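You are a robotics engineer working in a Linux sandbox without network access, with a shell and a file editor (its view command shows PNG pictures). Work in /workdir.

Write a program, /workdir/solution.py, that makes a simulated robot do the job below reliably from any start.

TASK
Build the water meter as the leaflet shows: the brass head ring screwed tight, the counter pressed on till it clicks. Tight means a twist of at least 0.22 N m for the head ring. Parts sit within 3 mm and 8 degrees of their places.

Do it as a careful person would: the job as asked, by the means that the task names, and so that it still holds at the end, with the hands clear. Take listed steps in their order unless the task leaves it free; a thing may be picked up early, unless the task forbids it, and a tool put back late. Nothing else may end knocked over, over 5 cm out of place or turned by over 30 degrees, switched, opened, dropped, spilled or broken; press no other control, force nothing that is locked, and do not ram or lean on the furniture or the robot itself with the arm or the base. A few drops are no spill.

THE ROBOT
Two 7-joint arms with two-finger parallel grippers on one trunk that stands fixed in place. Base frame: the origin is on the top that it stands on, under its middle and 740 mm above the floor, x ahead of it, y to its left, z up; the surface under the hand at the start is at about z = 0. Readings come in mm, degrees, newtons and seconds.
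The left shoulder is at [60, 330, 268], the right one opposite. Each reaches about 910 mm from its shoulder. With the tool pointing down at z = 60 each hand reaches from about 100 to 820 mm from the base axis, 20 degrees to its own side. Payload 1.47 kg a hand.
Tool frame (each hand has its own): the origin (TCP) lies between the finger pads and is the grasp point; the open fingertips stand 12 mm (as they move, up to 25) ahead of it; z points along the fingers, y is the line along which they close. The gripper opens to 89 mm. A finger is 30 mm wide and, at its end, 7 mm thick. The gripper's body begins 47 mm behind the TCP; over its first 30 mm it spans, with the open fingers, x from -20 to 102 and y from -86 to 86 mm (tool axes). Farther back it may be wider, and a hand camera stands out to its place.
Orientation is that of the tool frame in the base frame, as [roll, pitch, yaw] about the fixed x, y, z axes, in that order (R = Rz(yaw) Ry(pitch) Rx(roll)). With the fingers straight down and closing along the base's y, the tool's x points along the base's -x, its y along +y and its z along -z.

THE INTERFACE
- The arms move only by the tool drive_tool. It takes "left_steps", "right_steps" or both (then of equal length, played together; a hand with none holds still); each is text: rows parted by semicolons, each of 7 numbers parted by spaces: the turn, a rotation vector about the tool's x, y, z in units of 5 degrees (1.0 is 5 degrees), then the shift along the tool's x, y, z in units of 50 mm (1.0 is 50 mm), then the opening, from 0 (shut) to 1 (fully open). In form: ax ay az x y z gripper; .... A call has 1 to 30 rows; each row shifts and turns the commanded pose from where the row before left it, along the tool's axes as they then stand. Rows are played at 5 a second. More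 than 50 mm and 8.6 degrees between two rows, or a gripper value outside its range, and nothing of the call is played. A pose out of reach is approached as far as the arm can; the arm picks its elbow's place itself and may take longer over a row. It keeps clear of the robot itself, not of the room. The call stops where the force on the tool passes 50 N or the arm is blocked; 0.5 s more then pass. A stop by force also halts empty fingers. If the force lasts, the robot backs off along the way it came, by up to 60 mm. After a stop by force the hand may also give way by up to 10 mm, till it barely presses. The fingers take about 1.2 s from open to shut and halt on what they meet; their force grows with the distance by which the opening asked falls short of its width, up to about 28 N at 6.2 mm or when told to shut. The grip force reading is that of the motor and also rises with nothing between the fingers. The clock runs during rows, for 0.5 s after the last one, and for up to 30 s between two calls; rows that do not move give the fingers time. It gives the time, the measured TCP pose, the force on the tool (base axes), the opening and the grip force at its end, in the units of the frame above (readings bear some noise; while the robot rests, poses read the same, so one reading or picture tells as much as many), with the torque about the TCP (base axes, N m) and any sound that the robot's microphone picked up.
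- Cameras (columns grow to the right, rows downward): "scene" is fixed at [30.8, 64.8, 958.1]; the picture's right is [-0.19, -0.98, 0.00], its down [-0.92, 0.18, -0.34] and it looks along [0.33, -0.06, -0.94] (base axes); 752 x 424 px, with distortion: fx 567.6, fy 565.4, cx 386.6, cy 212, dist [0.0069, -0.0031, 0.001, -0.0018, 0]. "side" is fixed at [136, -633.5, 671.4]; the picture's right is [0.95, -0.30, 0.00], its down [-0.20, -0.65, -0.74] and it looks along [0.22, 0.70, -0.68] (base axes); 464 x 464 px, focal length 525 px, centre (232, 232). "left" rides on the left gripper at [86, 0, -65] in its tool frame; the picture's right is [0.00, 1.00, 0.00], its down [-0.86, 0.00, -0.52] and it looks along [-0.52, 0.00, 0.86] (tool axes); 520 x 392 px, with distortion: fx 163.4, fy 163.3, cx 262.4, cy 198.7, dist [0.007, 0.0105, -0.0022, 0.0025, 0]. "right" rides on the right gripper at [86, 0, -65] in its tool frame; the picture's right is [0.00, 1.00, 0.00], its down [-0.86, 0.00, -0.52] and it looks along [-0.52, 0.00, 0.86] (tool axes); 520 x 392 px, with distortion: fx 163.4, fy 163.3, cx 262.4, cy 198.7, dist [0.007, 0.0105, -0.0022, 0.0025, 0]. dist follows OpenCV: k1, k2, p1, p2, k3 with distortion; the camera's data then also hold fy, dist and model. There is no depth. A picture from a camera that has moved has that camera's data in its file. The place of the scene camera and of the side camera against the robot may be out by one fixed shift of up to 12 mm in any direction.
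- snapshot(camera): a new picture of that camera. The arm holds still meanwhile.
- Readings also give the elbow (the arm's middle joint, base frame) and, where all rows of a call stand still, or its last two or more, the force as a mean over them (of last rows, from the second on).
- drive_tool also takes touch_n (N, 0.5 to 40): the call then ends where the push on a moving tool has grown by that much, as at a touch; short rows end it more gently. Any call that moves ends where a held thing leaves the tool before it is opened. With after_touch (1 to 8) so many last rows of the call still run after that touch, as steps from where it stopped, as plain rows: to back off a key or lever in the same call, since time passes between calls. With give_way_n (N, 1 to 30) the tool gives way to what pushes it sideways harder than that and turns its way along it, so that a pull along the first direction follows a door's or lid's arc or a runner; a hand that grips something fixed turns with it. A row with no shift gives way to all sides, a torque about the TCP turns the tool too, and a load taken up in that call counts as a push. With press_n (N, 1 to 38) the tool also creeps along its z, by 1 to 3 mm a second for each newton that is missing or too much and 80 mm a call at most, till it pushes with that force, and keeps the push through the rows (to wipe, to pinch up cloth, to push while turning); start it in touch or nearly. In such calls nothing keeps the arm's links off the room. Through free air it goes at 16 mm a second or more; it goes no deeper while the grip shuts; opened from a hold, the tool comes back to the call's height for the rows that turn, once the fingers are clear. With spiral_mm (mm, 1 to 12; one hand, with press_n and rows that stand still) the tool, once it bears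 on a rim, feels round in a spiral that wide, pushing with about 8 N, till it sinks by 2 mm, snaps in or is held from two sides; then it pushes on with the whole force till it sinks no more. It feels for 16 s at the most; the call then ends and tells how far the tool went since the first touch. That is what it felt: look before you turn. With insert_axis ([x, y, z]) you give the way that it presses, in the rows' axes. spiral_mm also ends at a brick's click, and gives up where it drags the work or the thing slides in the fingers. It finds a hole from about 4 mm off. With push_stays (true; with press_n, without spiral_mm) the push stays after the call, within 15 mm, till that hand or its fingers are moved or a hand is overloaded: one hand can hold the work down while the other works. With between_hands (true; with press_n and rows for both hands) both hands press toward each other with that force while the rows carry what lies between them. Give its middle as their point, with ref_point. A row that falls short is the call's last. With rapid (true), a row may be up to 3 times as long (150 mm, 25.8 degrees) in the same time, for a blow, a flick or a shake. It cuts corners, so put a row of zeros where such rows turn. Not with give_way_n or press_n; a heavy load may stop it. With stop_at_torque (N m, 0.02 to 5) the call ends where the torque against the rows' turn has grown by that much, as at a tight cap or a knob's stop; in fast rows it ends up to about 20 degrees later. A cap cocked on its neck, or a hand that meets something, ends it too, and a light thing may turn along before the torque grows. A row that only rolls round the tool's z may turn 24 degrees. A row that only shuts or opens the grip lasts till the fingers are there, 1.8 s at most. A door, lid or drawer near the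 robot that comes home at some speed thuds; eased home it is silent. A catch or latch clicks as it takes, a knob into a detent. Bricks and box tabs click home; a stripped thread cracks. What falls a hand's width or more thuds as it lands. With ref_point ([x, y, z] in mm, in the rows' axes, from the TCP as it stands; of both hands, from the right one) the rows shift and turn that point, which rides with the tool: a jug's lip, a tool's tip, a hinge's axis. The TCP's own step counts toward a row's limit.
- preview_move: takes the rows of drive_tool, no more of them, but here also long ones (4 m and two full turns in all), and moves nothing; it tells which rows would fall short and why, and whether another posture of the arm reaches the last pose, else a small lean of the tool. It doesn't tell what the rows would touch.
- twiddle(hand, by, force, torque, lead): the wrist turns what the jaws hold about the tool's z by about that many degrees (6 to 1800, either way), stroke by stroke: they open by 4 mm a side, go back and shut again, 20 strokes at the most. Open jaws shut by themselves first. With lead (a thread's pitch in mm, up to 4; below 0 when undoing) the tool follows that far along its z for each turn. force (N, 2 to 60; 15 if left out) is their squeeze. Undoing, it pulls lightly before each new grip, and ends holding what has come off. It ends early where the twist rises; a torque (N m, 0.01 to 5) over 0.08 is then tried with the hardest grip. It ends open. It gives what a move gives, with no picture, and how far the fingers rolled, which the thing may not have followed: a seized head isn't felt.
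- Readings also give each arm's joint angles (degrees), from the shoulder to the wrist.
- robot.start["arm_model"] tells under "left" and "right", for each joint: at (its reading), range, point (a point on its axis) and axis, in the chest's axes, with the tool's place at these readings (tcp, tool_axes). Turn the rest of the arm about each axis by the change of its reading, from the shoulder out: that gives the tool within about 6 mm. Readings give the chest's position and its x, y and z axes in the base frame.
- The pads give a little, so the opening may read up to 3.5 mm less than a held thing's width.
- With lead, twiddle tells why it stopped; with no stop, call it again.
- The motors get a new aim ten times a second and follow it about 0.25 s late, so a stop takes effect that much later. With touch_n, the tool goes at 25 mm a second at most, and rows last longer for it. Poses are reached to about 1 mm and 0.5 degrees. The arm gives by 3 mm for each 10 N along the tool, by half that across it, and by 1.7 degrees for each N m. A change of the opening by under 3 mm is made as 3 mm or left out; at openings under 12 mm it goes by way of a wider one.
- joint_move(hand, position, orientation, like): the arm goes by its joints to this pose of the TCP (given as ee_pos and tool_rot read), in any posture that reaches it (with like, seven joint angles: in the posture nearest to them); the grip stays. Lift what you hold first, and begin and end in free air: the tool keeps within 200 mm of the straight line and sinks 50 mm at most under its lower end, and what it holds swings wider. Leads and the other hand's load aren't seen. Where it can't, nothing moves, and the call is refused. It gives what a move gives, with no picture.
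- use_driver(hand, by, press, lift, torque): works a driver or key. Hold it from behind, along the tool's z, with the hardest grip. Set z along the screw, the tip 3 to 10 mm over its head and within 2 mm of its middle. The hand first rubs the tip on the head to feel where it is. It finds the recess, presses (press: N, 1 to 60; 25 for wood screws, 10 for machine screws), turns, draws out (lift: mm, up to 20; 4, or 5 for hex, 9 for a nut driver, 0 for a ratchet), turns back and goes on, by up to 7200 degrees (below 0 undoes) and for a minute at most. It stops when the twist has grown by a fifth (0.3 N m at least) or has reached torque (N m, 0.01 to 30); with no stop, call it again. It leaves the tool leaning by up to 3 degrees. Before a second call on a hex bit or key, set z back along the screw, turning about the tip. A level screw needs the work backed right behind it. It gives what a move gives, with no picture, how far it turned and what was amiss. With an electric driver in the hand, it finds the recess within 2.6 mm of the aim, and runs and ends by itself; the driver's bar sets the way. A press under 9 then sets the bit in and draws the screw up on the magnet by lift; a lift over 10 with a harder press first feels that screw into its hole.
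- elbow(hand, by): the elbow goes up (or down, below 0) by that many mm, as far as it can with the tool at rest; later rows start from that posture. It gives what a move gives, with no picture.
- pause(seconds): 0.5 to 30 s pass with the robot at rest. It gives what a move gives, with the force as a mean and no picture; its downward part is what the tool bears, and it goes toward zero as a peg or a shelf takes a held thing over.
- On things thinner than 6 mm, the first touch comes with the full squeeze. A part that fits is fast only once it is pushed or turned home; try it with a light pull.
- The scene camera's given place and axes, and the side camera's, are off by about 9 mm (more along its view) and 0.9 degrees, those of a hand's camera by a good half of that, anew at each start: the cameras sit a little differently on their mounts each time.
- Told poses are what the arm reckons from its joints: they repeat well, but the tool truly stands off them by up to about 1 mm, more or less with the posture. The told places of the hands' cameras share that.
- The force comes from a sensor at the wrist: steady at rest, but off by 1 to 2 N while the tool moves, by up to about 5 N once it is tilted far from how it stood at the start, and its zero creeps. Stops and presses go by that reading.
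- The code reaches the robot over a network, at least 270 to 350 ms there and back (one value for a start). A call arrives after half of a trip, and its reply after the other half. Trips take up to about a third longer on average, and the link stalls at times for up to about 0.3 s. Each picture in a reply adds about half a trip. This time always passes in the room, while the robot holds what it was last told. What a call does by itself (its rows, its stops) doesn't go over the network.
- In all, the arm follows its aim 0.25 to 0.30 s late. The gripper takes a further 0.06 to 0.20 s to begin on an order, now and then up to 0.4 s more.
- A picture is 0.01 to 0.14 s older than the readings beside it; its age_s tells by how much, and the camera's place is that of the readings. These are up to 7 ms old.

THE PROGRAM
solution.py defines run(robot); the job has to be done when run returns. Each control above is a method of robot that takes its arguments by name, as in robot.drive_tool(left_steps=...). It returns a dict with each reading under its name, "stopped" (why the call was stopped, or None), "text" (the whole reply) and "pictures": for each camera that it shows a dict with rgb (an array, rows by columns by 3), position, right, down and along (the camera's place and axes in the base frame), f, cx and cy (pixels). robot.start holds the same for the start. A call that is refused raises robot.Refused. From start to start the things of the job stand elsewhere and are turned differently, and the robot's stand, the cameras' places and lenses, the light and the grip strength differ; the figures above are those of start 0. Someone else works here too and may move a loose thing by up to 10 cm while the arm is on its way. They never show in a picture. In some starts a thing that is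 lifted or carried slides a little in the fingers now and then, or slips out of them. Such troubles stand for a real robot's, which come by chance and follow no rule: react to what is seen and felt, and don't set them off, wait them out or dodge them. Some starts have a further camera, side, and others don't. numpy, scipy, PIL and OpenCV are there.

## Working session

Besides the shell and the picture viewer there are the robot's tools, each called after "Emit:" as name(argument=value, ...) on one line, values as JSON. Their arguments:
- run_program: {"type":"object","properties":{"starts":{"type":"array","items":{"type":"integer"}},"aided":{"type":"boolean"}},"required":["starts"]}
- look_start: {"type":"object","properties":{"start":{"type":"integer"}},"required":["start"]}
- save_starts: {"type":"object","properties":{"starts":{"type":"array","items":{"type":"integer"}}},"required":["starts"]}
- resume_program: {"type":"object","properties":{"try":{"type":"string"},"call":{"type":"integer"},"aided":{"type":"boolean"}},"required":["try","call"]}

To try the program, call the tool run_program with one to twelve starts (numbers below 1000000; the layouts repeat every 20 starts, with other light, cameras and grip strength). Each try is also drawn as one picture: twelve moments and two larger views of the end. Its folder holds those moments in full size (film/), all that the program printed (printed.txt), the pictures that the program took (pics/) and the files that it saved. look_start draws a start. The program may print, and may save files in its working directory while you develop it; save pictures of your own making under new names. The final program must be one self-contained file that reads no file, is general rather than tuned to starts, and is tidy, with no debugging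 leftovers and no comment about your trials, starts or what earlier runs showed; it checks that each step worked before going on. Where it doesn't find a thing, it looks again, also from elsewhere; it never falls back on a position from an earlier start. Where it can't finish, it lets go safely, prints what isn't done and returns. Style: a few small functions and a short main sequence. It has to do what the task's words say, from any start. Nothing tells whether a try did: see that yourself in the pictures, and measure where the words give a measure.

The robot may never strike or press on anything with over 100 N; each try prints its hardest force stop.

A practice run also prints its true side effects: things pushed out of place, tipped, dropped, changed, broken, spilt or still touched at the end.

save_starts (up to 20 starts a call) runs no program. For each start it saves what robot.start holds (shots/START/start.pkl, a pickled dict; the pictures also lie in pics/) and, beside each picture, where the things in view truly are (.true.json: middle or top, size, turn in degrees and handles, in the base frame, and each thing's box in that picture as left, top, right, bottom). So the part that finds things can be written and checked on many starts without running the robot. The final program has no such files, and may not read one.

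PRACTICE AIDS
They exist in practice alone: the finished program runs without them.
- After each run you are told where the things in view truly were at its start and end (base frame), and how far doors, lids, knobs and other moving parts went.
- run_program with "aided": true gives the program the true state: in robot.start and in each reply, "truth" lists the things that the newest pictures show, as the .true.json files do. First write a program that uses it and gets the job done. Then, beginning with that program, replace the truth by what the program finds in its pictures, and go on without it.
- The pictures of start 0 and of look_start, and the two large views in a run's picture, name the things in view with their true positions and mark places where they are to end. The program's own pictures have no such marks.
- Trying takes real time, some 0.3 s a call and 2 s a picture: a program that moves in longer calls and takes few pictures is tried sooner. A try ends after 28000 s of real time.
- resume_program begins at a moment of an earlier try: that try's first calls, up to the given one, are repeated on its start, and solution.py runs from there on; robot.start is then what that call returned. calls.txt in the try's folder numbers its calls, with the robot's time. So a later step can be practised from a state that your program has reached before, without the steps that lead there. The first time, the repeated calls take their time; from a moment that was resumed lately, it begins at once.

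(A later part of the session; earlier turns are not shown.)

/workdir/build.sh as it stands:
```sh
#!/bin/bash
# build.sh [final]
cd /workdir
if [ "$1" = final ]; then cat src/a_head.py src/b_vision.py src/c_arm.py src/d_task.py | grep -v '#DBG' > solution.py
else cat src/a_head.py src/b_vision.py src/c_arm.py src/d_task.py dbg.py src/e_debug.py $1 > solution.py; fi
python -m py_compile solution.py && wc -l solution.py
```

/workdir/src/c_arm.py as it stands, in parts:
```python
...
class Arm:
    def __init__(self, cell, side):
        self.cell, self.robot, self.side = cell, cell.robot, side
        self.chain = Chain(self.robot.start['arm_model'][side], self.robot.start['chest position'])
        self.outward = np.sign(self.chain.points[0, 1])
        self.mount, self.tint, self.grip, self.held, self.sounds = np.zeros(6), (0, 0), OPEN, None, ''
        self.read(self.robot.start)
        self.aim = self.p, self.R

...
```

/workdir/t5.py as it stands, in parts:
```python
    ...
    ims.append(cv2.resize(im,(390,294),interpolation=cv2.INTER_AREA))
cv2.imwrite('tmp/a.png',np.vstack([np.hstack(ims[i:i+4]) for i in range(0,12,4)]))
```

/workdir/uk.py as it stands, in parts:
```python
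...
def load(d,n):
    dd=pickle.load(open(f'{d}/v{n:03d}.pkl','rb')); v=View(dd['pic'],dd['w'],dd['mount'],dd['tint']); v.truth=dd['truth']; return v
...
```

View /workdir/runs/084_start209/film.png

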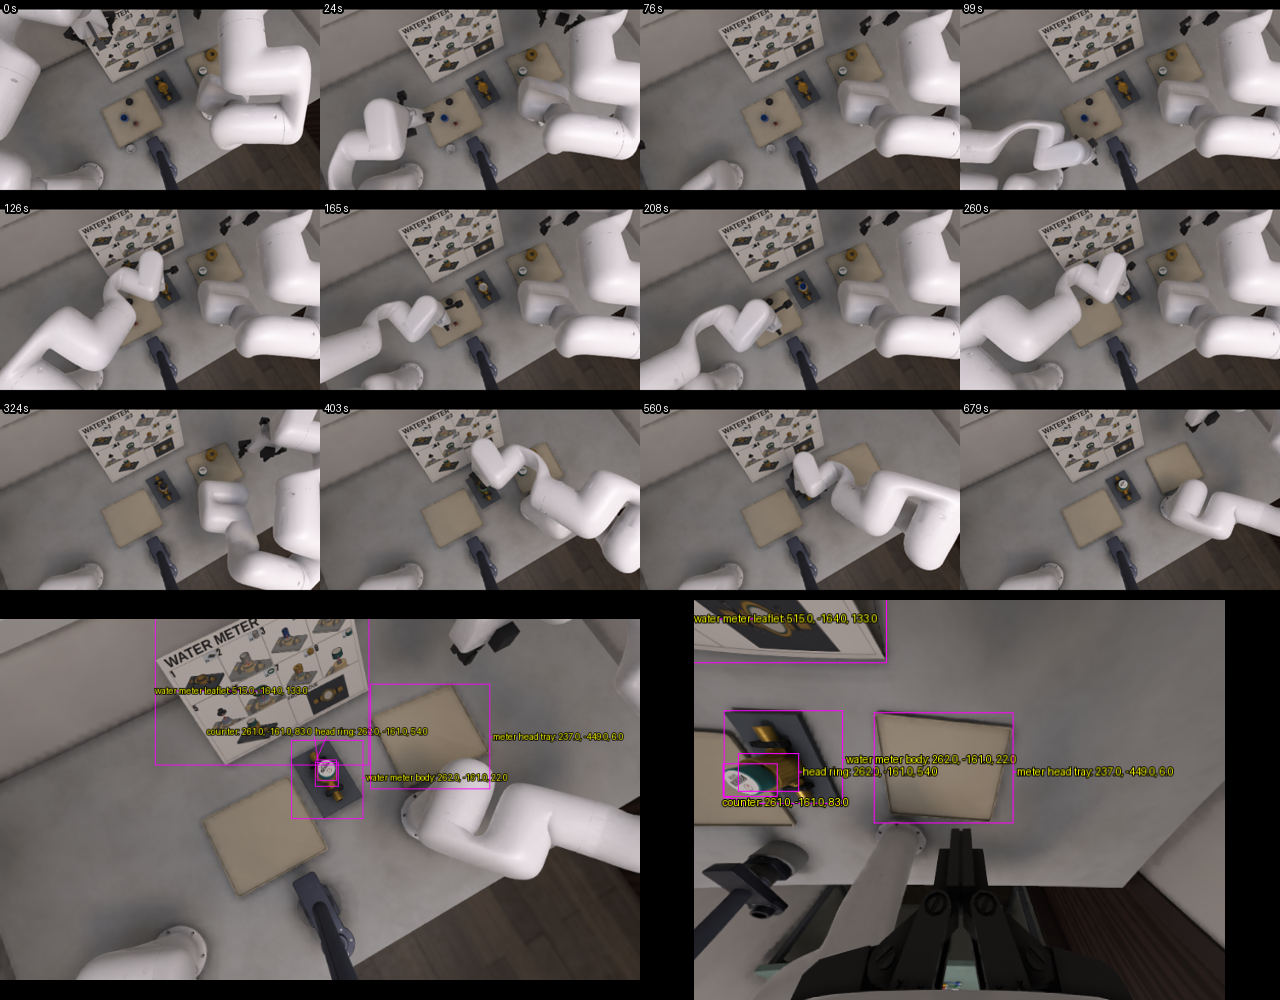

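```bash
cd /workdir; ls runs/084_start209 runs/084_start209/film; ls runs/084_start209/pics | tr '\n' ' '
```

```text
runs/084_start209:
calls.txt
film
film.png
pics
printed.txt
solution.py

runs/084_start209/film:
00_0s.png
01_24s.png
02_76s.png
03_99s.png
04_126s.png
05_165s.png
06_208s.png
07_260s.png
08_324s.png
09_403s.png
10_560s.png
11_679s.png
000_left.json 000_left.png 000_right.json 000_right.png 000_scene.json 000_scene.png 000_side.json 000_side.png 011_left.json 011_left.png 015_left.json 015_left.png 018_left.json 018_left.png 022_left.json 022_left.png 028_right.json 028_right.png 032_right.json 032_right.png 036_right.json 036_right.png 039_right.json 039_right.png 046_left.json 046_left.png 054_left.json 054_left.png 057_left.json 057_left.png 064_left.json 064_left.png 079_left.json 079_left.png 088_left.json 088_left.png 094_left.json 094_left.png 099_left.json 099_left.png 102_left.json 102_left.png 108_left.json 108_left.png 120_left.json 120_left.png 131_left.json 131_left.png 136_left.json 136_left.png 140_left.json 140_left.png 143_left.json 143_left.png 151_left.json 151_left.png 160_left.json 160_left.png 169_left.json 169_left.png 173_left.json 173_left.png 177_left.json 177_left.png 181_left.json 181_left.png 186_left.json 186_left.png 194_left.json 194_left.png 203_left.json 203_left.png 213_right.json 213_right.png 218_right.json 218_right.png 222_right.json 222_right.png 229_right.json 229_right.png 244_right.json 244_right.png 254_right.json 254_right.png 258_right.json 258_right.png 261_right.json 261_right.png 265_right.json 265_right.png 268_right.json 268_right.png 284_right.json 284_right.png 293_right.json 293_right.png 306_right.json 306_right.png 311_right.json 311_right.png 323_right.json 323_right.png 327_right.json 327_right.png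 330_right.json 330_right.png 337_right.json 337_right.png 347_right.json 347_right.png 363_right.json 363_right.png 367_right.json 367_right.png 
```

```bash
cd /workdir && cat > chk.py <<'EOF'
# chk.py RUN x y [RUN x y ...] : crops of the meter from the hand pictures taken near it
import sys,glob,json,cv2,numpy as np
rows=[]
a=sys.argv[1:]
for run,x,y in zip(a[::3],a[1::3],a[2::3]):
    c=np.array([float(x),float(y),55]); tiles=[]
    for f in sorted(glob.glob(f'runs/{run}/pics/*_left.json')+glob.glob(f'runs/{run}/pics/*_right.json')):
        j=json.load(open(f)); d=c-j['position']
        if np.hypot(*d[:2])>140 or f.split('/')[-1][:3]=='000': continue
        P=np.array([j['right'],j['down'],j['along']])@d
        u,v=j['f']*P[0]/P[2]+j['cx'],j['f']*P[1]/P[2]+j['cy']
        if not(0<u<520 and 0<v<392): continue
        im=cv2.copyMakeBorder(cv2.imread(f[:-4]+'png'),40,40,40,40,0)[int(v):int(v)+80,int(u):int(u)+80]
        im=cv2.resize((255*(im/255.)**.65).astype(np.uint8),(150,150),interpolation=cv2.INTER_CUBIC)
        cv2.putText(im,run[-3:]+' '+f.split('/')[-1][:3],(2,12),0,.4,(0,255,255),1); tiles.append(im)
    while len(tiles)%10: tiles.append(np.zeros((150,150,3),np.uint8))
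    rows+=[np.hstack(tiles[i:i+10]) for i in range(0,len(tiles),10)]
cv2.imwrite('tmp/a.png',np.vstack(rows))
EOF
python chk.py 084_start209 262 -160 084_start201 256 232 084_start203 353 -117 084_start204 267 -13
```

```text
(no output)
```

View /workdir/tmp/a.png

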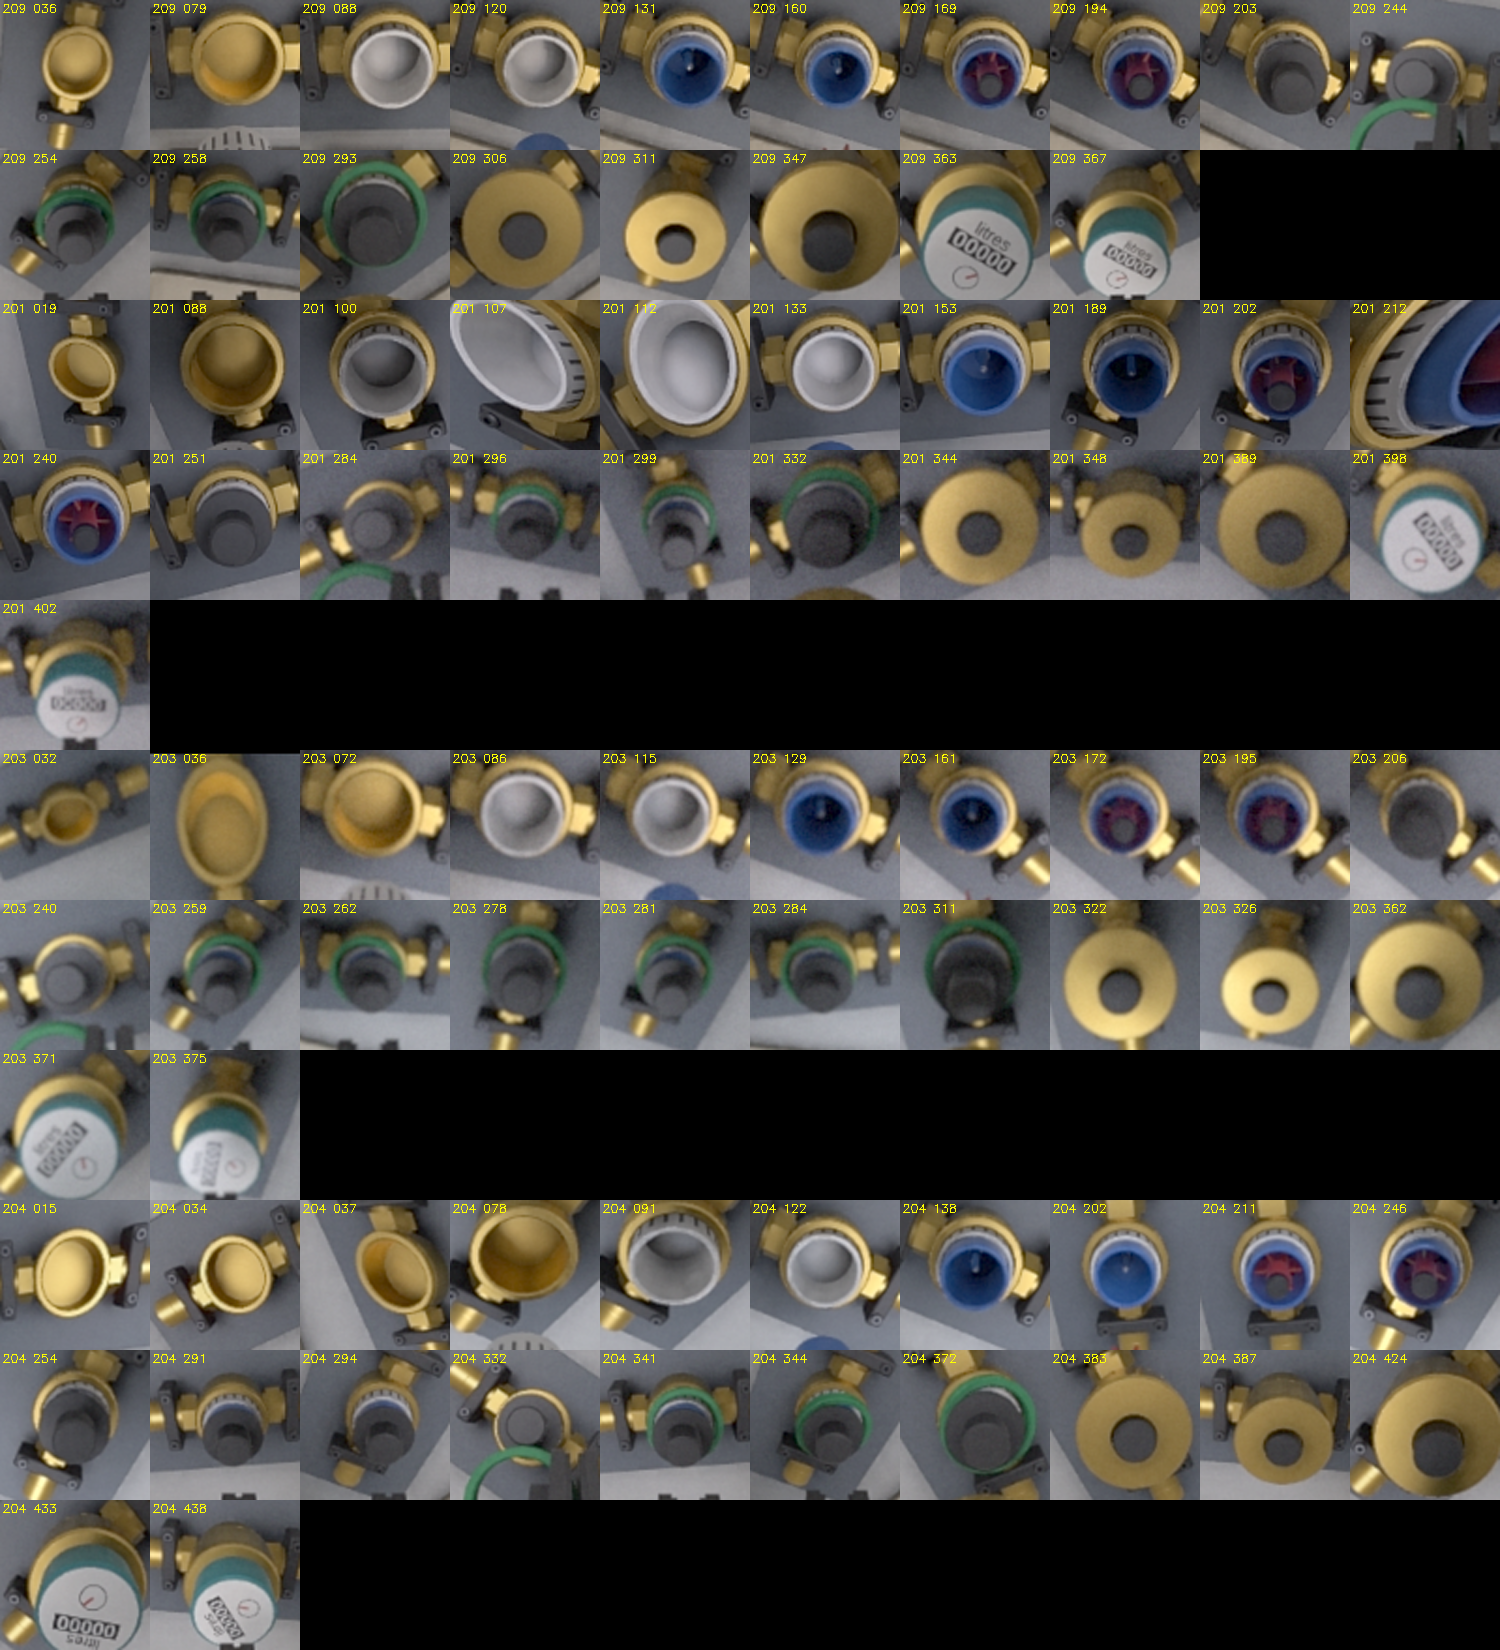

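```bash
cd /workdir && cat > fl.py <<'EOF'
# fl.py RUN : first and last film frames of each start
import sys,glob,cv2,numpy as np
tiles=[]
for d in sorted(glob.glob(f'runs/{sys.argv[1]}_start*')):
    f=sorted(glob.glob(d+'/film/*.png')); pair=[cv2.resize(cv2.imread(x),(376,212),interpolation=cv2.INTER_AREA) for x in (f[0],f[-1])]
    im=np.hstack(pair); cv2.putText(im,d[-3:],(2,14),0,.5,(0,255,255),1); tiles.append(im)
while len(tiles)%2: tiles.append(0*tiles[0])
cv2.imwrite('tmp/a.png',np.vstack([np.hstack(tiles[i:i+2]) for i in range(0,len(tiles),2)]))
EOF
python fl.py 084
```

```text
(no output)
```

View /workdir/tmp/a.png

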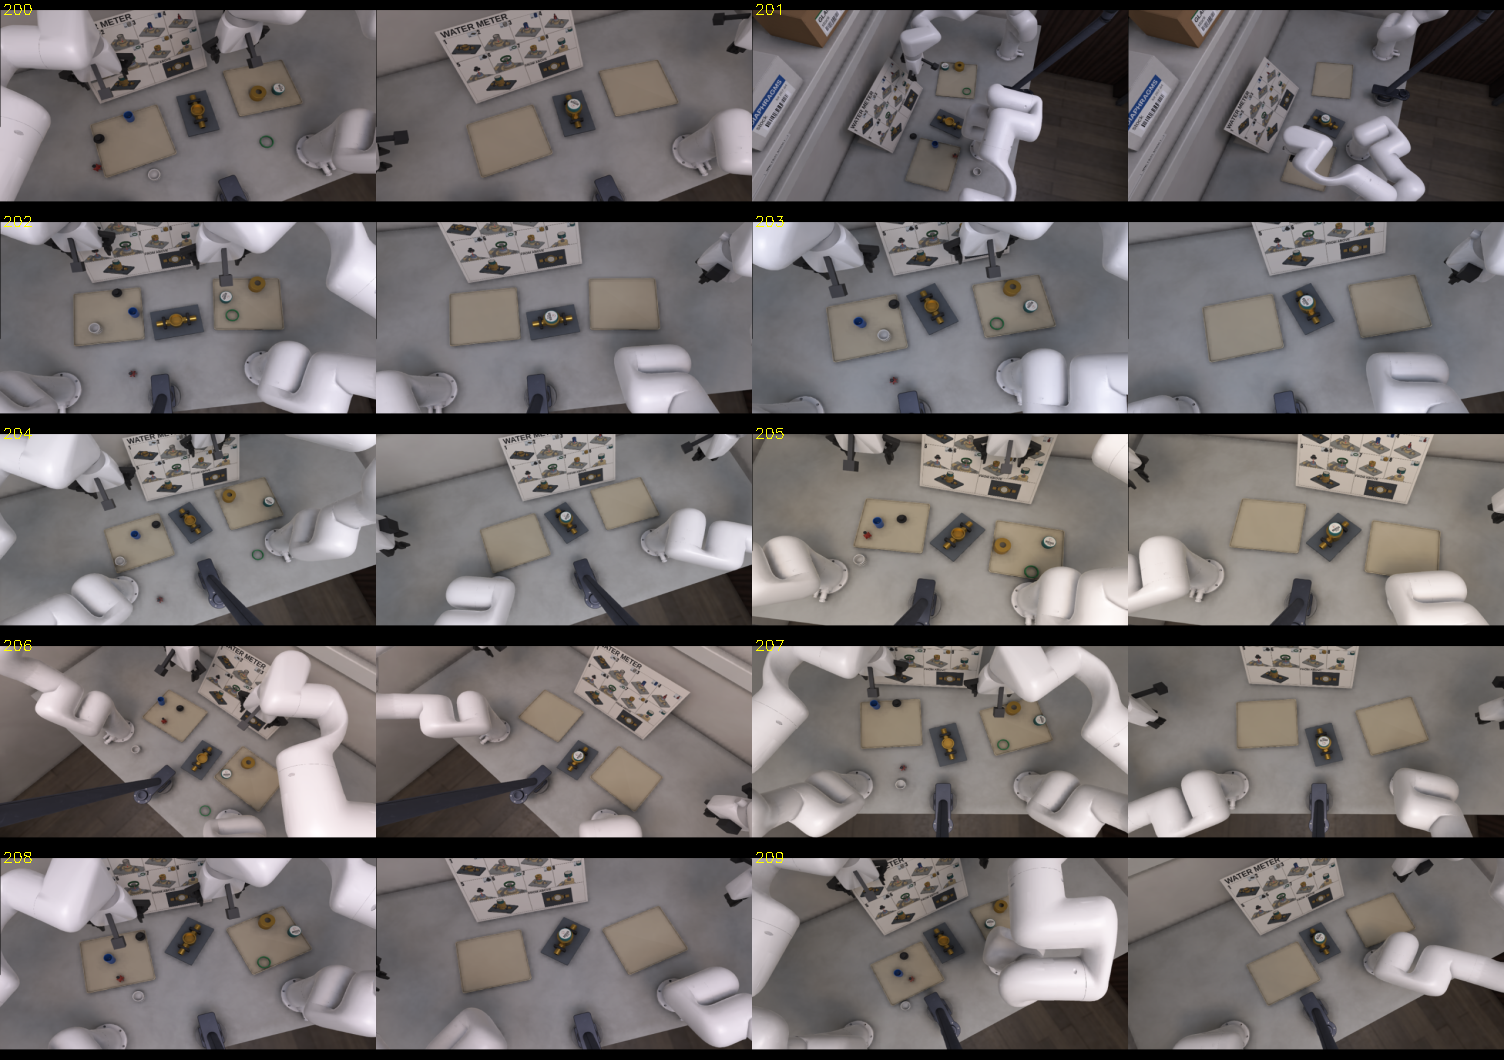

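Emit:
run_program(starts=[210,211,212,213,214,215,216,217,218,219])

```text
start 210: the program ran to its end; ended at 1027 s after 487 calls; force stops 0; side effects: none; picture: runs/085_start210/film.png
truly, at the start (base frame, mm): water meter body middle [279.0, -126.0, 22.0], turned 33.0 degrees; strainer basket middle [112.0, 88.0, 17.0], turned -54.0 degrees; measuring chamber middle [345.0, 196.0, 26.0], turned -2.0 degrees; impeller middle [266.0, 161.0, 29.0], turned -161.0 degrees; chamber cover middle [430.0, 51.0, 18.0], turned 33.0 degrees; sealing ring middle [162.0, -324.0, 4.0], turned 46.0 degrees; head ring middle [417.0, -474.0, 22.0], turned -58.0 degrees; counter middle [310.0, -351.0, 17.0], turned 67.0 degrees; water meter leaflet middle [592.0, -17.0, 133.0], turned -92.0 degrees; meter insert tray middle [336.0, 146.0, 6.0], turned -85.0 degrees; meter head tray middle [346.0, -391.0, 6.0], turned -84.0 degrees
truly, at the end (base frame, mm): water meter body middle [279.0, -126.0, 22.0], turned 33.0 degrees; strainer basket middle [280.0, -127.0, 48.0], turned 177.0 degrees; measuring chamber middle [480.0, 14.0, 16.0], turned -167.0 degrees; impeller middle [266.0, 161.0, 29.0], turned -161.0 degrees; chamber cover middle [373.0, 124.0, 18.0], turned 23.0 degrees; sealing ring middle [162.0, -324.0, 4.0], turned 46.0 degrees; head ring middle [417.0, -474.0, 22.0], turned -58.0 degrees; counter middle [310.0, -351.0, 17.0], turned 67.0 degrees; meter head tray middle [346.0, -391.0, 6.0], turned -84.0 degrees; meter insert tray middle [336.0, 146.0, 6.0], turned -85.0 degrees
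Setback: the measuring chamber slipped out.
Setback: a place is out of reach.
Setback: a place is out of reach.
Setback: a place is out of reach.
Setback: a place is out of reach.
Setback: a place is out of reach.
Setback: a place is out of reach.
Setback: a place is out of reach.
Setback: a place is out of reach.
Setback: a place is out of reach.
Setback: a place is out of reach.
Setback: a place is out of reach.
Not done: measuring chamber, impeller, chamber cover, sealing ring, head ring, counter

start 211: the program ran to its end; ended at 770 s after 386 calls; force stops 0; side effects: none; picture: runs/085_start211/film.png
truly, at the start (base frame, mm): water meter body middle [290.0, 9.0, 22.0], turned -165.0 degrees; strainer basket middle [250.0, 194.0, 22.0], turned 69.0 degrees; measuring chamber middle [345.0, 324.0, 26.0], turned -100.0 degrees; impeller middle [204.0, 234.0, 29.0], turned -10.0 degrees; chamber cover middle [329.0, 180.0, 18.0], turned -94.0 degrees; sealing ring middle [240.0, -321.0, 9.0], turned -76.0 degrees; head ring middle [385.0, -365.0, 22.0], turned 18.0 degrees; counter middle [363.0, -234.0, 17.0], turned -63.0 degrees; meter insert tray middle [293.0, 238.0, 6.0], turned -94.0 degrees; water meter leaflet middle [579.0, 24.0, 133.0], turned -90.0 degrees; meter head tray middle [302.0, -296.0, 6.0], turned -78.0 degrees
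truly, at the end (base frame, mm): water meter body middle [290.0, 9.0, 22.0], turned -165.0 degrees; strainer basket middle [290.0, 10.0, 36.0], turned 42.0 degrees; measuring chamber middle [290.0, 9.0, 42.0], turned -162.0 degrees; impeller middle [290.0, 9.0, 50.0], turned 52.0 degrees; chamber cover middle [290.0, 9.0, 70.0], turned -103.0 degrees; sealing ring middle [290.0, 9.0, 48.0], turned -135.0 degrees; head ring middle [290.0, 9.0, 54.0], turned 93.0 degrees; counter middle [290.0, 9.0, 83.0], turned 36.0 degrees; meter head tray middle [302.0, -296.0, 6.0], turned -78.0 degrees; meter insert tray middle [293.0, 238.0, 6.0], turned -94.0 degrees
The meter is built.

start 212: the program ran to its end; ended at 677 s after 352 calls; force stops 0; side effects: none; picture: runs/085_start212/film.png
truly, at the start (base frame, mm): water meter body middle [293.0, -172.0, 22.0], turned -113.0 degrees; strainer basket middle [271.0, 190.0, 22.0], turned 39.0 degrees; measuring chamber middle [301.0, 28.0, 26.0], turned 113.0 degrees; impeller middle [264.0, 112.0, 29.0], turned -14.0 degrees; chamber cover middle [412.0, 53.0, 18.0], turned 50.0 degrees; sealing ring middle [145.0, -434.0, 4.0], turned -143.0 degrees; head ring middle [388.0, -381.0, 22.0], turned -172.0 degrees; counter middle [343.0, -462.0, 17.0], turned -13.0 degrees; water meter leaflet middle [624.0, -251.0, 133.0], turned -90.0 degrees; meter head tray middle [320.0, -410.0, 6.0], turned -90.0 degrees; meter insert tray middle [327.0, 82.0, 6.0], turned -100.0 degrees
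truly, at the end (base frame, mm): water meter body middle [293.0, -172.0, 22.0], turned -114.0 degrees; strainer basket middle [293.0, -172.0, 36.0], turned -21.0 degrees; measuring chamber middle [293.0, -172.0, 42.0], turned 72.0 degrees; impeller middle [292.0, -173.0, 50.0], turned -48.0 degrees; chamber cover middle [292.0, -172.0, 70.0], turned 60.0 degrees; sealing ring middle [292.0, -172.0, 48.0], turned -164.0 degrees; head ring middle [293.0, -172.0, 54.0], turned -179.0 degrees; counter middle [292.0, -172.0, 83.0], turned -13.0 degrees; meter head tray middle [320.0, -410.0, 6.0], turned -90.0 degrees; water meter leaflet middle [624.0, -251.0, 133.0], turned -90.0 degrees
The meter is built.

start 213: the program ran to its end; ended at 1281 s after 636 calls; force stops 0; side effects: none; picture: runs/085_start213/film.png
truly, at the start (base frame, mm): water meter body middle [288.0, -10.0, 22.0], turned -172.0 degrees; strainer basket middle [218.0, 203.0, 22.0], turned 90.0 degrees; measuring chamber middle [239.0, 303.0, 26.0], turned 99.0 degrees; impeller middle [168.0, 189.0, 29.0], turned -26.0 degrees; chamber cover middle [318.0, 132.0, 18.0], turned -139.0 degrees; sealing ring middle [93.0, -230.0, 4.0], turned 150.0 degrees; head ring middle [372.0, -279.0, 22.0], turned 84.0 degrees; counter middle [307.0, -323.0, 17.0], turned -86.0 degrees; water meter leaflet middle [551.0, -18.0, 133.0], turned -91.0 degrees; meter head tray middle [314.0, -280.0, 6.0], turned -86.0 degrees; meter insert tray middle [259.0, 217.0, 6.0], turned -93.0 degrees
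truly, at the end (base frame, mm): water meter body middle [288.0, -10.0, 22.0], turned -172.0 degrees; strainer basket middle [288.0, -9.0, 36.0], turned 41.0 degrees; measuring chamber middle [288.0, -8.0, 42.0], turned 49.0 degrees; impeller middle [288.0, -8.0, 50.0], turned -30.0 degrees; chamber cover middle [288.0, -9.0, 70.0], turned -178.0 degrees; sealing ring middle [289.0, -9.0, 48.0], turned -121.0 degrees; head ring middle [288.0, -10.0, 54.0], turned 30.0 degrees; counter middle [288.0, -9.0, 83.0], turned -46.0 degrees; meter head tray middle [314.0, -280.0, 6.0], turned -86.0 degrees; meter insert tray middle [259.0, 217.0, 6.0], turned -93.0 degrees
Setback: the sealing ring slipped out.
Setback: the sealing ring slipped out.
Setback: the sealing ring slipped out.
Setback: the sealing ring has moved.
Setback: the sealing ring has shifted in the fingers.
Setback: the sealing ring slipped out.
The meter is built.

start 214: the program ran to its end; ended at 986 s after 498 calls; force stops 0; side effects: none; picture: runs/085_start214/film.png
truly, at the start (base frame, mm): water meter body middle [283.0, -121.0, 22.0], turned 146.0 degrees; strainer basket middle [49.0, 81.0, 17.0], turned 10.0 degrees; measuring chamber middle [265.0, 44.0, 26.0], turned -172.0 degrees; impeller middle [230.0, 210.0, 29.0], turned -90.0 degrees; chamber cover middle [272.0, 141.0, 18.0], turned -115.0 degrees; sealing ring middle [184.0, -364.0, 9.0], turned -118.0 degrees; head ring middle [298.0, -381.0, 22.0], turned 166.0 degrees; counter middle [314.0, -463.0, 17.0], turned -61.0 degrees; water meter leaflet middle [565.0, -145.0, 133.0], turned -89.0 degrees; meter insert tray middle [296.0, 128.0, 6.0], turned -96.0 degrees; meter head tray middle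 [243.0, -370.0, 6.0], turned -88.0 degrees
truly, at the end (base frame, mm): water meter body middle [283.0, -121.0, 22.0], turned 146.0 degrees; strainer basket middle [283.0, -120.0, 36.0], turned -146.0 degrees; measuring chamber middle [283.0, -120.0, 42.0], turned 139.0 degrees; impeller middle [284.0, -120.0, 50.0], turned -77.0 degrees; chamber cover middle [283.0, -120.0, 70.0], turned 158.0 degrees; sealing ring middle [283.0, -120.0, 48.0], turned -178.0 degrees; head ring middle [283.0, -121.0, 54.0], turned -96.0 degrees; counter middle [283.0, -120.0, 83.0], turned 21.0 degrees; meter head tray middle [243.0, -370.0, 6.0], turned -88.0 degrees; meter insert tray middle [296.0, 128.0, 6.0], turned -96.0 degrees
Setback: the measuring chamber slipped out.
Setback: the measuring chamber has moved.
Setback: the chamber cover slipped out.
The meter is built.

start 215: the program ran to its end; ended at 1091 s after 526 calls; force stops 0; side effects: none; picture: runs/085_start215/film.png
truly, at the start (base frame, mm): water meter body middle [342.0, -32.0, 22.0], turned -29.0 degrees; strainer basket middle [103.0, 179.0, 17.0], turned 121.0 degrees; measuring chamber middle [315.0, 324.0, 26.0], turned -21.0 degrees; impeller middle [282.0, 239.0, 29.0], turned 80.0 degrees; chamber cover middle [317.0, 131.0, 18.0], turned 51.0 degrees; sealing ring middle [144.0, -231.0, 4.0], turned 143.0 degrees; head ring middle [393.0, -229.0, 22.0], turned 79.0 degrees; counter middle [314.0, -230.0, 17.0], turned -70.0 degrees; meter insert tray middle [334.0, 235.0, 6.0], turned -85.0 degrees; water meter leaflet middle [580.0, -30.0, 133.0], turned -92.0 degrees; meter head tray middle [320.0, -260.0, 6.0], turned -90.0 degrees
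truly, at the end (base frame, mm): water meter body middle [342.0, -32.0, 22.0], turned -29.0 degrees; strainer basket middle [342.0, -32.0, 36.0], turned 91.0 degrees; measuring chamber middle [343.0, -32.0, 42.0], turned 37.0 degrees; impeller middle [343.0, -31.0, 50.0], turned 131.0 degrees; chamber cover middle [342.0, -32.0, 70.0], turned 50.0 degrees; sealing ring middle [342.0, -32.0, 48.0], turned 62.0 degrees; head ring middle [342.0, -32.0, 54.0], turned 135.0 degrees; counter middle [342.0, -32.0, 83.0], turned -41.0 degrees; meter head tray middle [320.0, -260.0, 6.0], turned -90.0 degrees; meter insert tray middle [334.0, 235.0, 6.0], turned -85.0 degrees
Setback: the measuring chamber slipped out.
Setback: the meter is not to be seen.
Setback: the head ring slipped out.
The meter is built.

start 216: the program ran to its end; ended at 809 s after 389 calls; force stops 0; side effects: none; picture: runs/085_start216/film.png
truly, at the start (base frame, mm): water meter body middle [228.0, -64.0, 22.0], turned -80.0 degrees; strainer basket middle [121.0, 173.0, 17.0], turned -99.0 degrees; measuring chamber middle [362.0, 243.0, 26.0], turned -165.0 degrees; impeller middle [221.0, 234.0, 29.0], turned -159.0 degrees; chamber cover middle [376.0, 144.0, 18.0], turned -83.0 degrees; sealing ring middle [199.0, -326.0, 9.0], turned -55.0 degrees; head ring middle [286.0, -220.0, 22.0], turned 92.0 degrees; counter middle [348.0, -384.0, 17.0], turned 50.0 degrees; water meter leaflet middle [567.0, -123.0, 133.0], turned -93.0 degrees; meter insert tray middle [296.0, 185.0, 6.0], turned -79.0 degrees; meter head tray middle [262.0, -314.0, 6.0], turned -81.0 degrees
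truly, at the end (base frame, mm): water meter body middle [228.0, -64.0, 22.0], turned -80.0 degrees; strainer basket middle [229.0, -64.0, 36.0], turned -29.0 degrees; measuring chamber middle [229.0, -63.0, 42.0], turned -115.0 degrees; impeller middle [229.0, -63.0, 50.0], turned -103.0 degrees; chamber cover middle [229.0, -63.0, 70.0], turned -42.0 degrees; sealing ring middle [229.0, -64.0, 48.0], turned -117.0 degrees; head ring middle [228.0, -64.0, 54.0], turned 134.0 degrees; counter middle [229.0, -63.0, 83.0], turned 97.0 degrees; meter head tray middle [262.0, -314.0, 6.0], turned -81.0 degrees; meter insert tray middle [296.0, 185.0, 6.0], turned -79.0 degrees
The meter is built.

start 217: the program ran to its end; ended at 738 s after 349 calls; force stops 0; side effects: none; picture: runs/085_start217/film.png
truly, at the start (base frame, mm): water meter body middle [368.0, 8.0, 22.0], turned -177.0 degrees; strainer basket middle [251.0, 149.0, 22.0], turned -122.0 degrees; measuring chamber middle [312.0, 249.0, 26.0], turned 87.0 degrees; impeller middle [106.0, 216.0, 24.0], turned -96.0 degrees; chamber cover middle [440.0, 277.0, 15.0], turned -16.0 degrees; sealing ring middle [280.0, -188.0, 9.0], turned -105.0 degrees; head ring middle [370.0, -233.0, 22.0], turned 10.0 degrees; counter middle [291.0, -291.0, 17.0], turned -105.0 degrees; water meter leaflet middle [606.0, -62.0, 133.0], turned -97.0 degrees; meter head tray middle [312.0, -254.0, 6.0], turned -105.0 degrees; meter insert tray middle [320.0, 220.0, 6.0], turned -90.0 degrees
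truly, at the end (base frame, mm): water meter body middle [367.0, 7.0, 22.0], turned -177.0 degrees; strainer basket middle [367.0, 6.0, 36.0], turned -161.0 degrees; measuring chamber middle [367.0, 6.0, 42.0], turned 37.0 degrees; impeller middle [367.0, 6.0, 50.0], turned -87.0 degrees; chamber cover middle [367.0, 7.0, 70.0], turned -86.0 degrees; sealing ring middle [367.0, 7.0, 48.0], turned -168.0 degrees; head ring middle [367.0, 7.0, 54.0], turned 86.0 degrees; counter middle [367.0, 7.0, 83.0], turned 175.0 degrees; meter head tray middle [312.0, -254.0, 6.0], turned -105.0 degrees; meter insert tray middle [320.0, 220.0, 6.0], turned -90.0 degrees
The meter is built.

start 218: the program ran to its end; ended at 717 s after 348 calls; force stops 0; side effects: none; picture: runs/085_start218/film.png
truly, at the start (base frame, mm): water meter body middle [193.0, -70.0, 22.0], turned 115.0 degrees; strainer basket middle [94.0, 116.0, 17.0], turned -28.0 degrees; measuring chamber middle [314.0, 240.0, 26.0], turned 178.0 degrees; impeller middle [222.0, 172.0, 29.0], turned 20.0 degrees; chamber cover middle [385.0, 39.0, 13.0], turned -164.0 degrees; sealing ring middle [211.0, -286.0, 9.0], turned -82.0 degrees; head ring middle [302.0, -278.0, 22.0], turned -82.0 degrees; counter middle [301.0, -353.0, 17.0], turned -107.0 degrees; water meter leaflet middle [540.0, -15.0, 133.0], turned -88.0 degrees; meter insert tray middle [294.0, 197.0, 6.0], turned -95.0 degrees; meter head tray middle [266.0, -334.0, 6.0], turned -82.0 degrees
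truly, at the end (base frame, mm): water meter body middle [193.0, -70.0, 22.0], turned 115.0 degrees; strainer basket middle [193.0, -69.0, 36.0], turned 132.0 degrees; measuring chamber middle [193.0, -70.0, 42.0], turned 158.0 degrees; impeller middle [193.0, -69.0, 50.0], turned -18.0 degrees; chamber cover middle [193.0, -69.0, 70.0], turned 158.0 degrees; sealing ring middle [193.0, -70.0, 48.0], turned -97.0 degrees; head ring middle [193.0, -70.0, 54.0], turned -74.0 degrees; counter middle [193.0, -69.0, 83.0], turned 13.0 degrees; meter head tray middle [266.0, -334.0, 6.0], turned -82.0 degrees; meter insert tray middle [294.0, 197.0, 6.0], turned -95.0 degrees
The meter is built.

start 219: the program ran to its end; ended at 1168 s after 584 calls; force stops 0; side effects: none; picture: runs/085_start219/film.png
truly, at the start (base frame, mm): water meter body middle [326.0, -20.0, 22.0], turned 147.0 degrees; strainer basket middle [164.0, 310.0, 22.0], turned 145.0 degrees; measuring chamber middle [359.0, 215.0, 21.0], turned -7.0 degrees; impeller middle [178.0, 231.0, 29.0], turned 24.0 degrees; chamber cover middle [285.0, 139.0, 18.0], turned 84.0 degrees; sealing ring middle [76.0, -188.0, 4.0], turned 31.0 degrees; head ring middle [284.0, -301.0, 22.0], turned -85.0 degrees; counter middle [337.0, -367.0, 17.0], turned -86.0 degrees; water meter leaflet middle [569.0, -122.0, 133.0], turned -89.0 degrees; meter head tray middle [311.0, -281.0, 6.0], turned -81.0 degrees; meter insert tray middle [236.0, 217.0, 6.0], turned -94.0 degrees
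truly, at the end (base frame, mm): 
Setback: the strainer basket has moved.
Setback: the sealing ring slipped out.
Setback: the sealing ring has shifted in the fingers.
Setback: the sealing ring has shifted in the fingers.
The meter is built.
```

View /workdir/runs/085_start210/film.png

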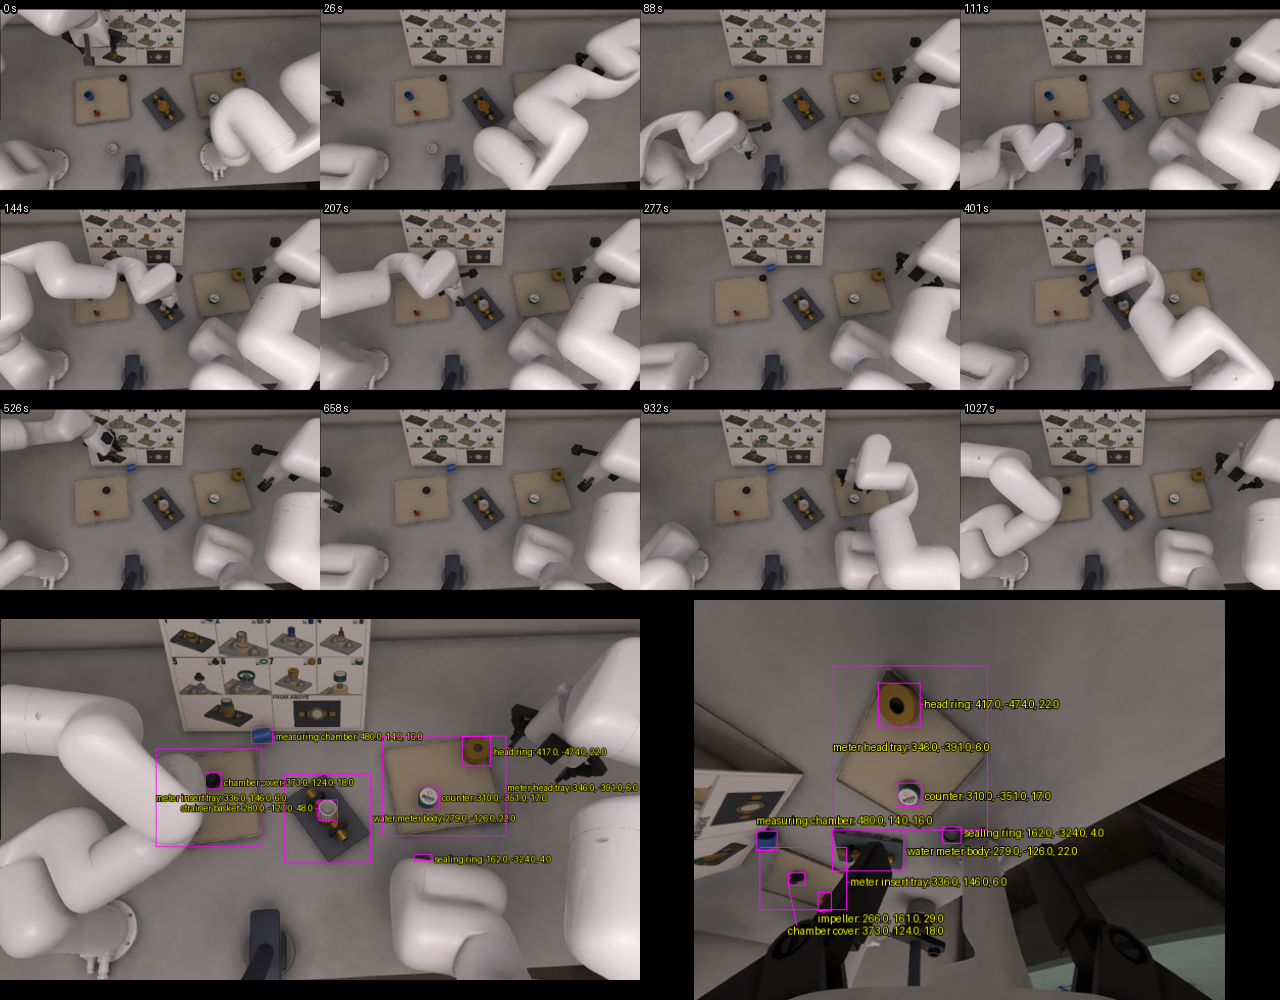

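```bash
cd /workdir; python chk.py 085_start210 279 -126; sed -n 40,150p runs/085_start210/calls.txt | cut -c1-150 | awk '{printf "%s | ", $0} NR%3==0{print ""}'
```

```text
40 92.2 s joint_move | 41 93.6 s pause | 42 93.9 s snapshot | 
43 95.6 s drive_tool | 44 97.0 s pause | 45 97.3 s snapshot | 
46 99.0 s drive_tool | 47 102.9 s drive_tool | 48 104.3 s pause | 
49 105.3 s drive_tool | 50 106.7 s pause | 51 107.8 s drive_tool | 
52 109.2 s pause | 53 110.5 s pause | 54 110.9 s snapshot | 
55 114.0 s drive_tool | 56 115.0 s drive_tool | 57 117.3 s drive_tool | 
58 119.8 s drive_tool | 59 122.1 s drive_tool | 60 124.3 s drive_tool | 
61 126.4 s drive_tool | 62 127.7 s pause | 63 128.1 s snapshot | 
64 131.1 s drive_tool | 65 132.5 s pause | 66 133.6 s drive_tool | 
67 135.0 s pause | 68 137.1 s drive_tool | 69 143.6 s drive_tool | 
70 145.0 s drive_tool | 71 146.5 s drive_tool | 72 147.7 s drive_tool | 
73 149.2 s pause | 74 149.5 s snapshot | 75 151.5 s drive_tool | 
76 153.3 s joint_move | 77 154.6 s pause | 78 155.1 s snapshot | 
79 157.2 s drive_tool | 80 159.6 s joint_move | 81 160.9 s pause | 
82 161.3 s snapshot | 83 163.1 s drive_tool | 84 164.4 s pause | 
85 164.7 s snapshot | 86 166.5 s drive_tool | 87 170.2 s drive_tool | 
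88 171.6 s pause | 89 172.9 s pause | 90 173.2 s snapshot | 
91 175.8 s drive_tool | 92 176.9 s drive_tool | 93 179.1 s drive_tool | 
94 181.1 s drive_tool | 95 183.4 s drive_tool | 96 184.8 s drive_tool | 
97 186.4 s drive_tool | 98 188.9 s joint_move | 99 191.1 s drive_tool | 
100 192.4 s pause | 101 192.7 s snapshot | 102 194.3 s drive_tool | 
103 195.8 s joint_move | 104 197.2 s pause | 105 197.5 s snapshot | 
106 207.2 s drive_tool | 107 208.9 s joint_move | 108 210.6 s joint_move | 
109 212.0 s pause | 110 212.4 s snapshot | 111 214.6 s joint_move | 
112 215.9 s pause | 113 216.3 s snapshot | 114 219.3 s joint_move | 
115 220.7 s pause | 116 221.1 s snapshot | 117 223.4 s joint_move | 
118 224.8 s pause | 119 225.1 s snapshot | 120 228.1 s joint_move | 
121 229.2 s drive_tool | 122 231.0 s joint_move | 123 232.3 s pause | 
124 232.6 s snapshot | 125 234.9 s joint_move | 126 236.3 s pause | 
127 236.7 s snapshot | 128 239.4 s joint_move | 129 240.7 s pause | 
130 241.1 s snapshot | 131 243.3 s joint_move | 132 244.6 s pause | 
133 244.9 s snapshot | 134 276.7 s joint_move | 135 280.3 s joint_move | 
136 282.7 s joint_move | 137 284.0 s pause | 138 284.4 s snapshot | 
139 296.4 s joint_move | 140 297.8 s pause | 141 298.1 s snapshot | 
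142 300.5 s joint_move | 143 302.3 s joint_move | 144 304.3 s joint_move | 
145 305.6 s pause | 146 306.0 s snapshot | 147 311.7 s drive_tool | 
148 313.6 s drive_tool | 149 315.1 s drive_tool | 150 317.8 s joint_move | 
```

View /workdir/tmp/a.png

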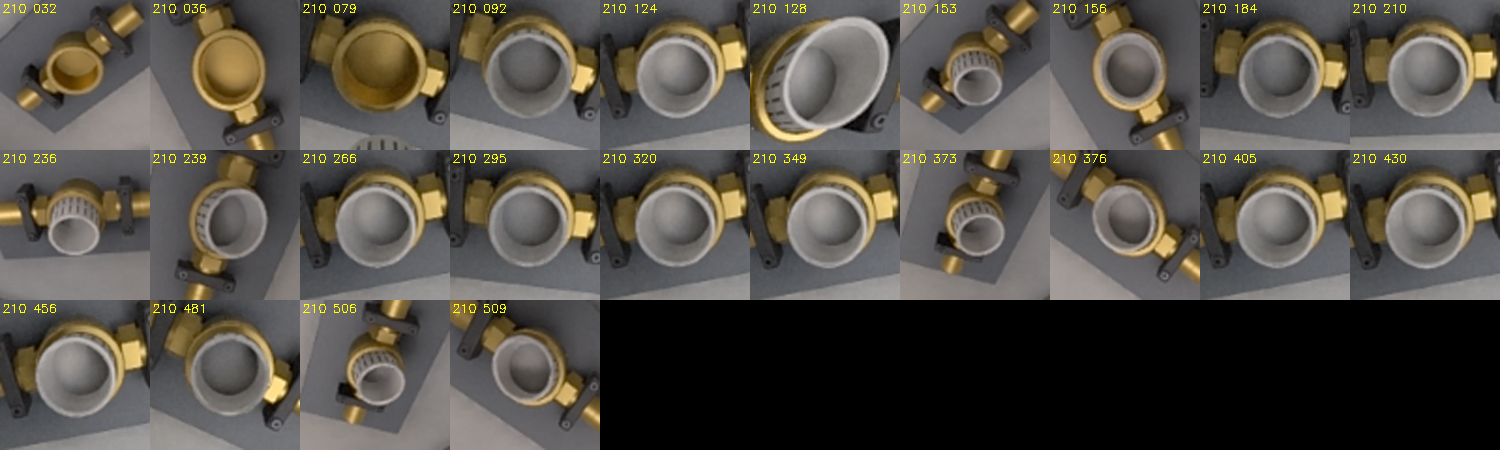

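```bash
cd /workdir && ./build.sh && python fl.py 085 && cp tmp/a.png tmp/b.png && python chk.py 085_start219 326 -20 085_start215 342 -32 085_start213 288 -10
```

```text
1310 solution.py
```

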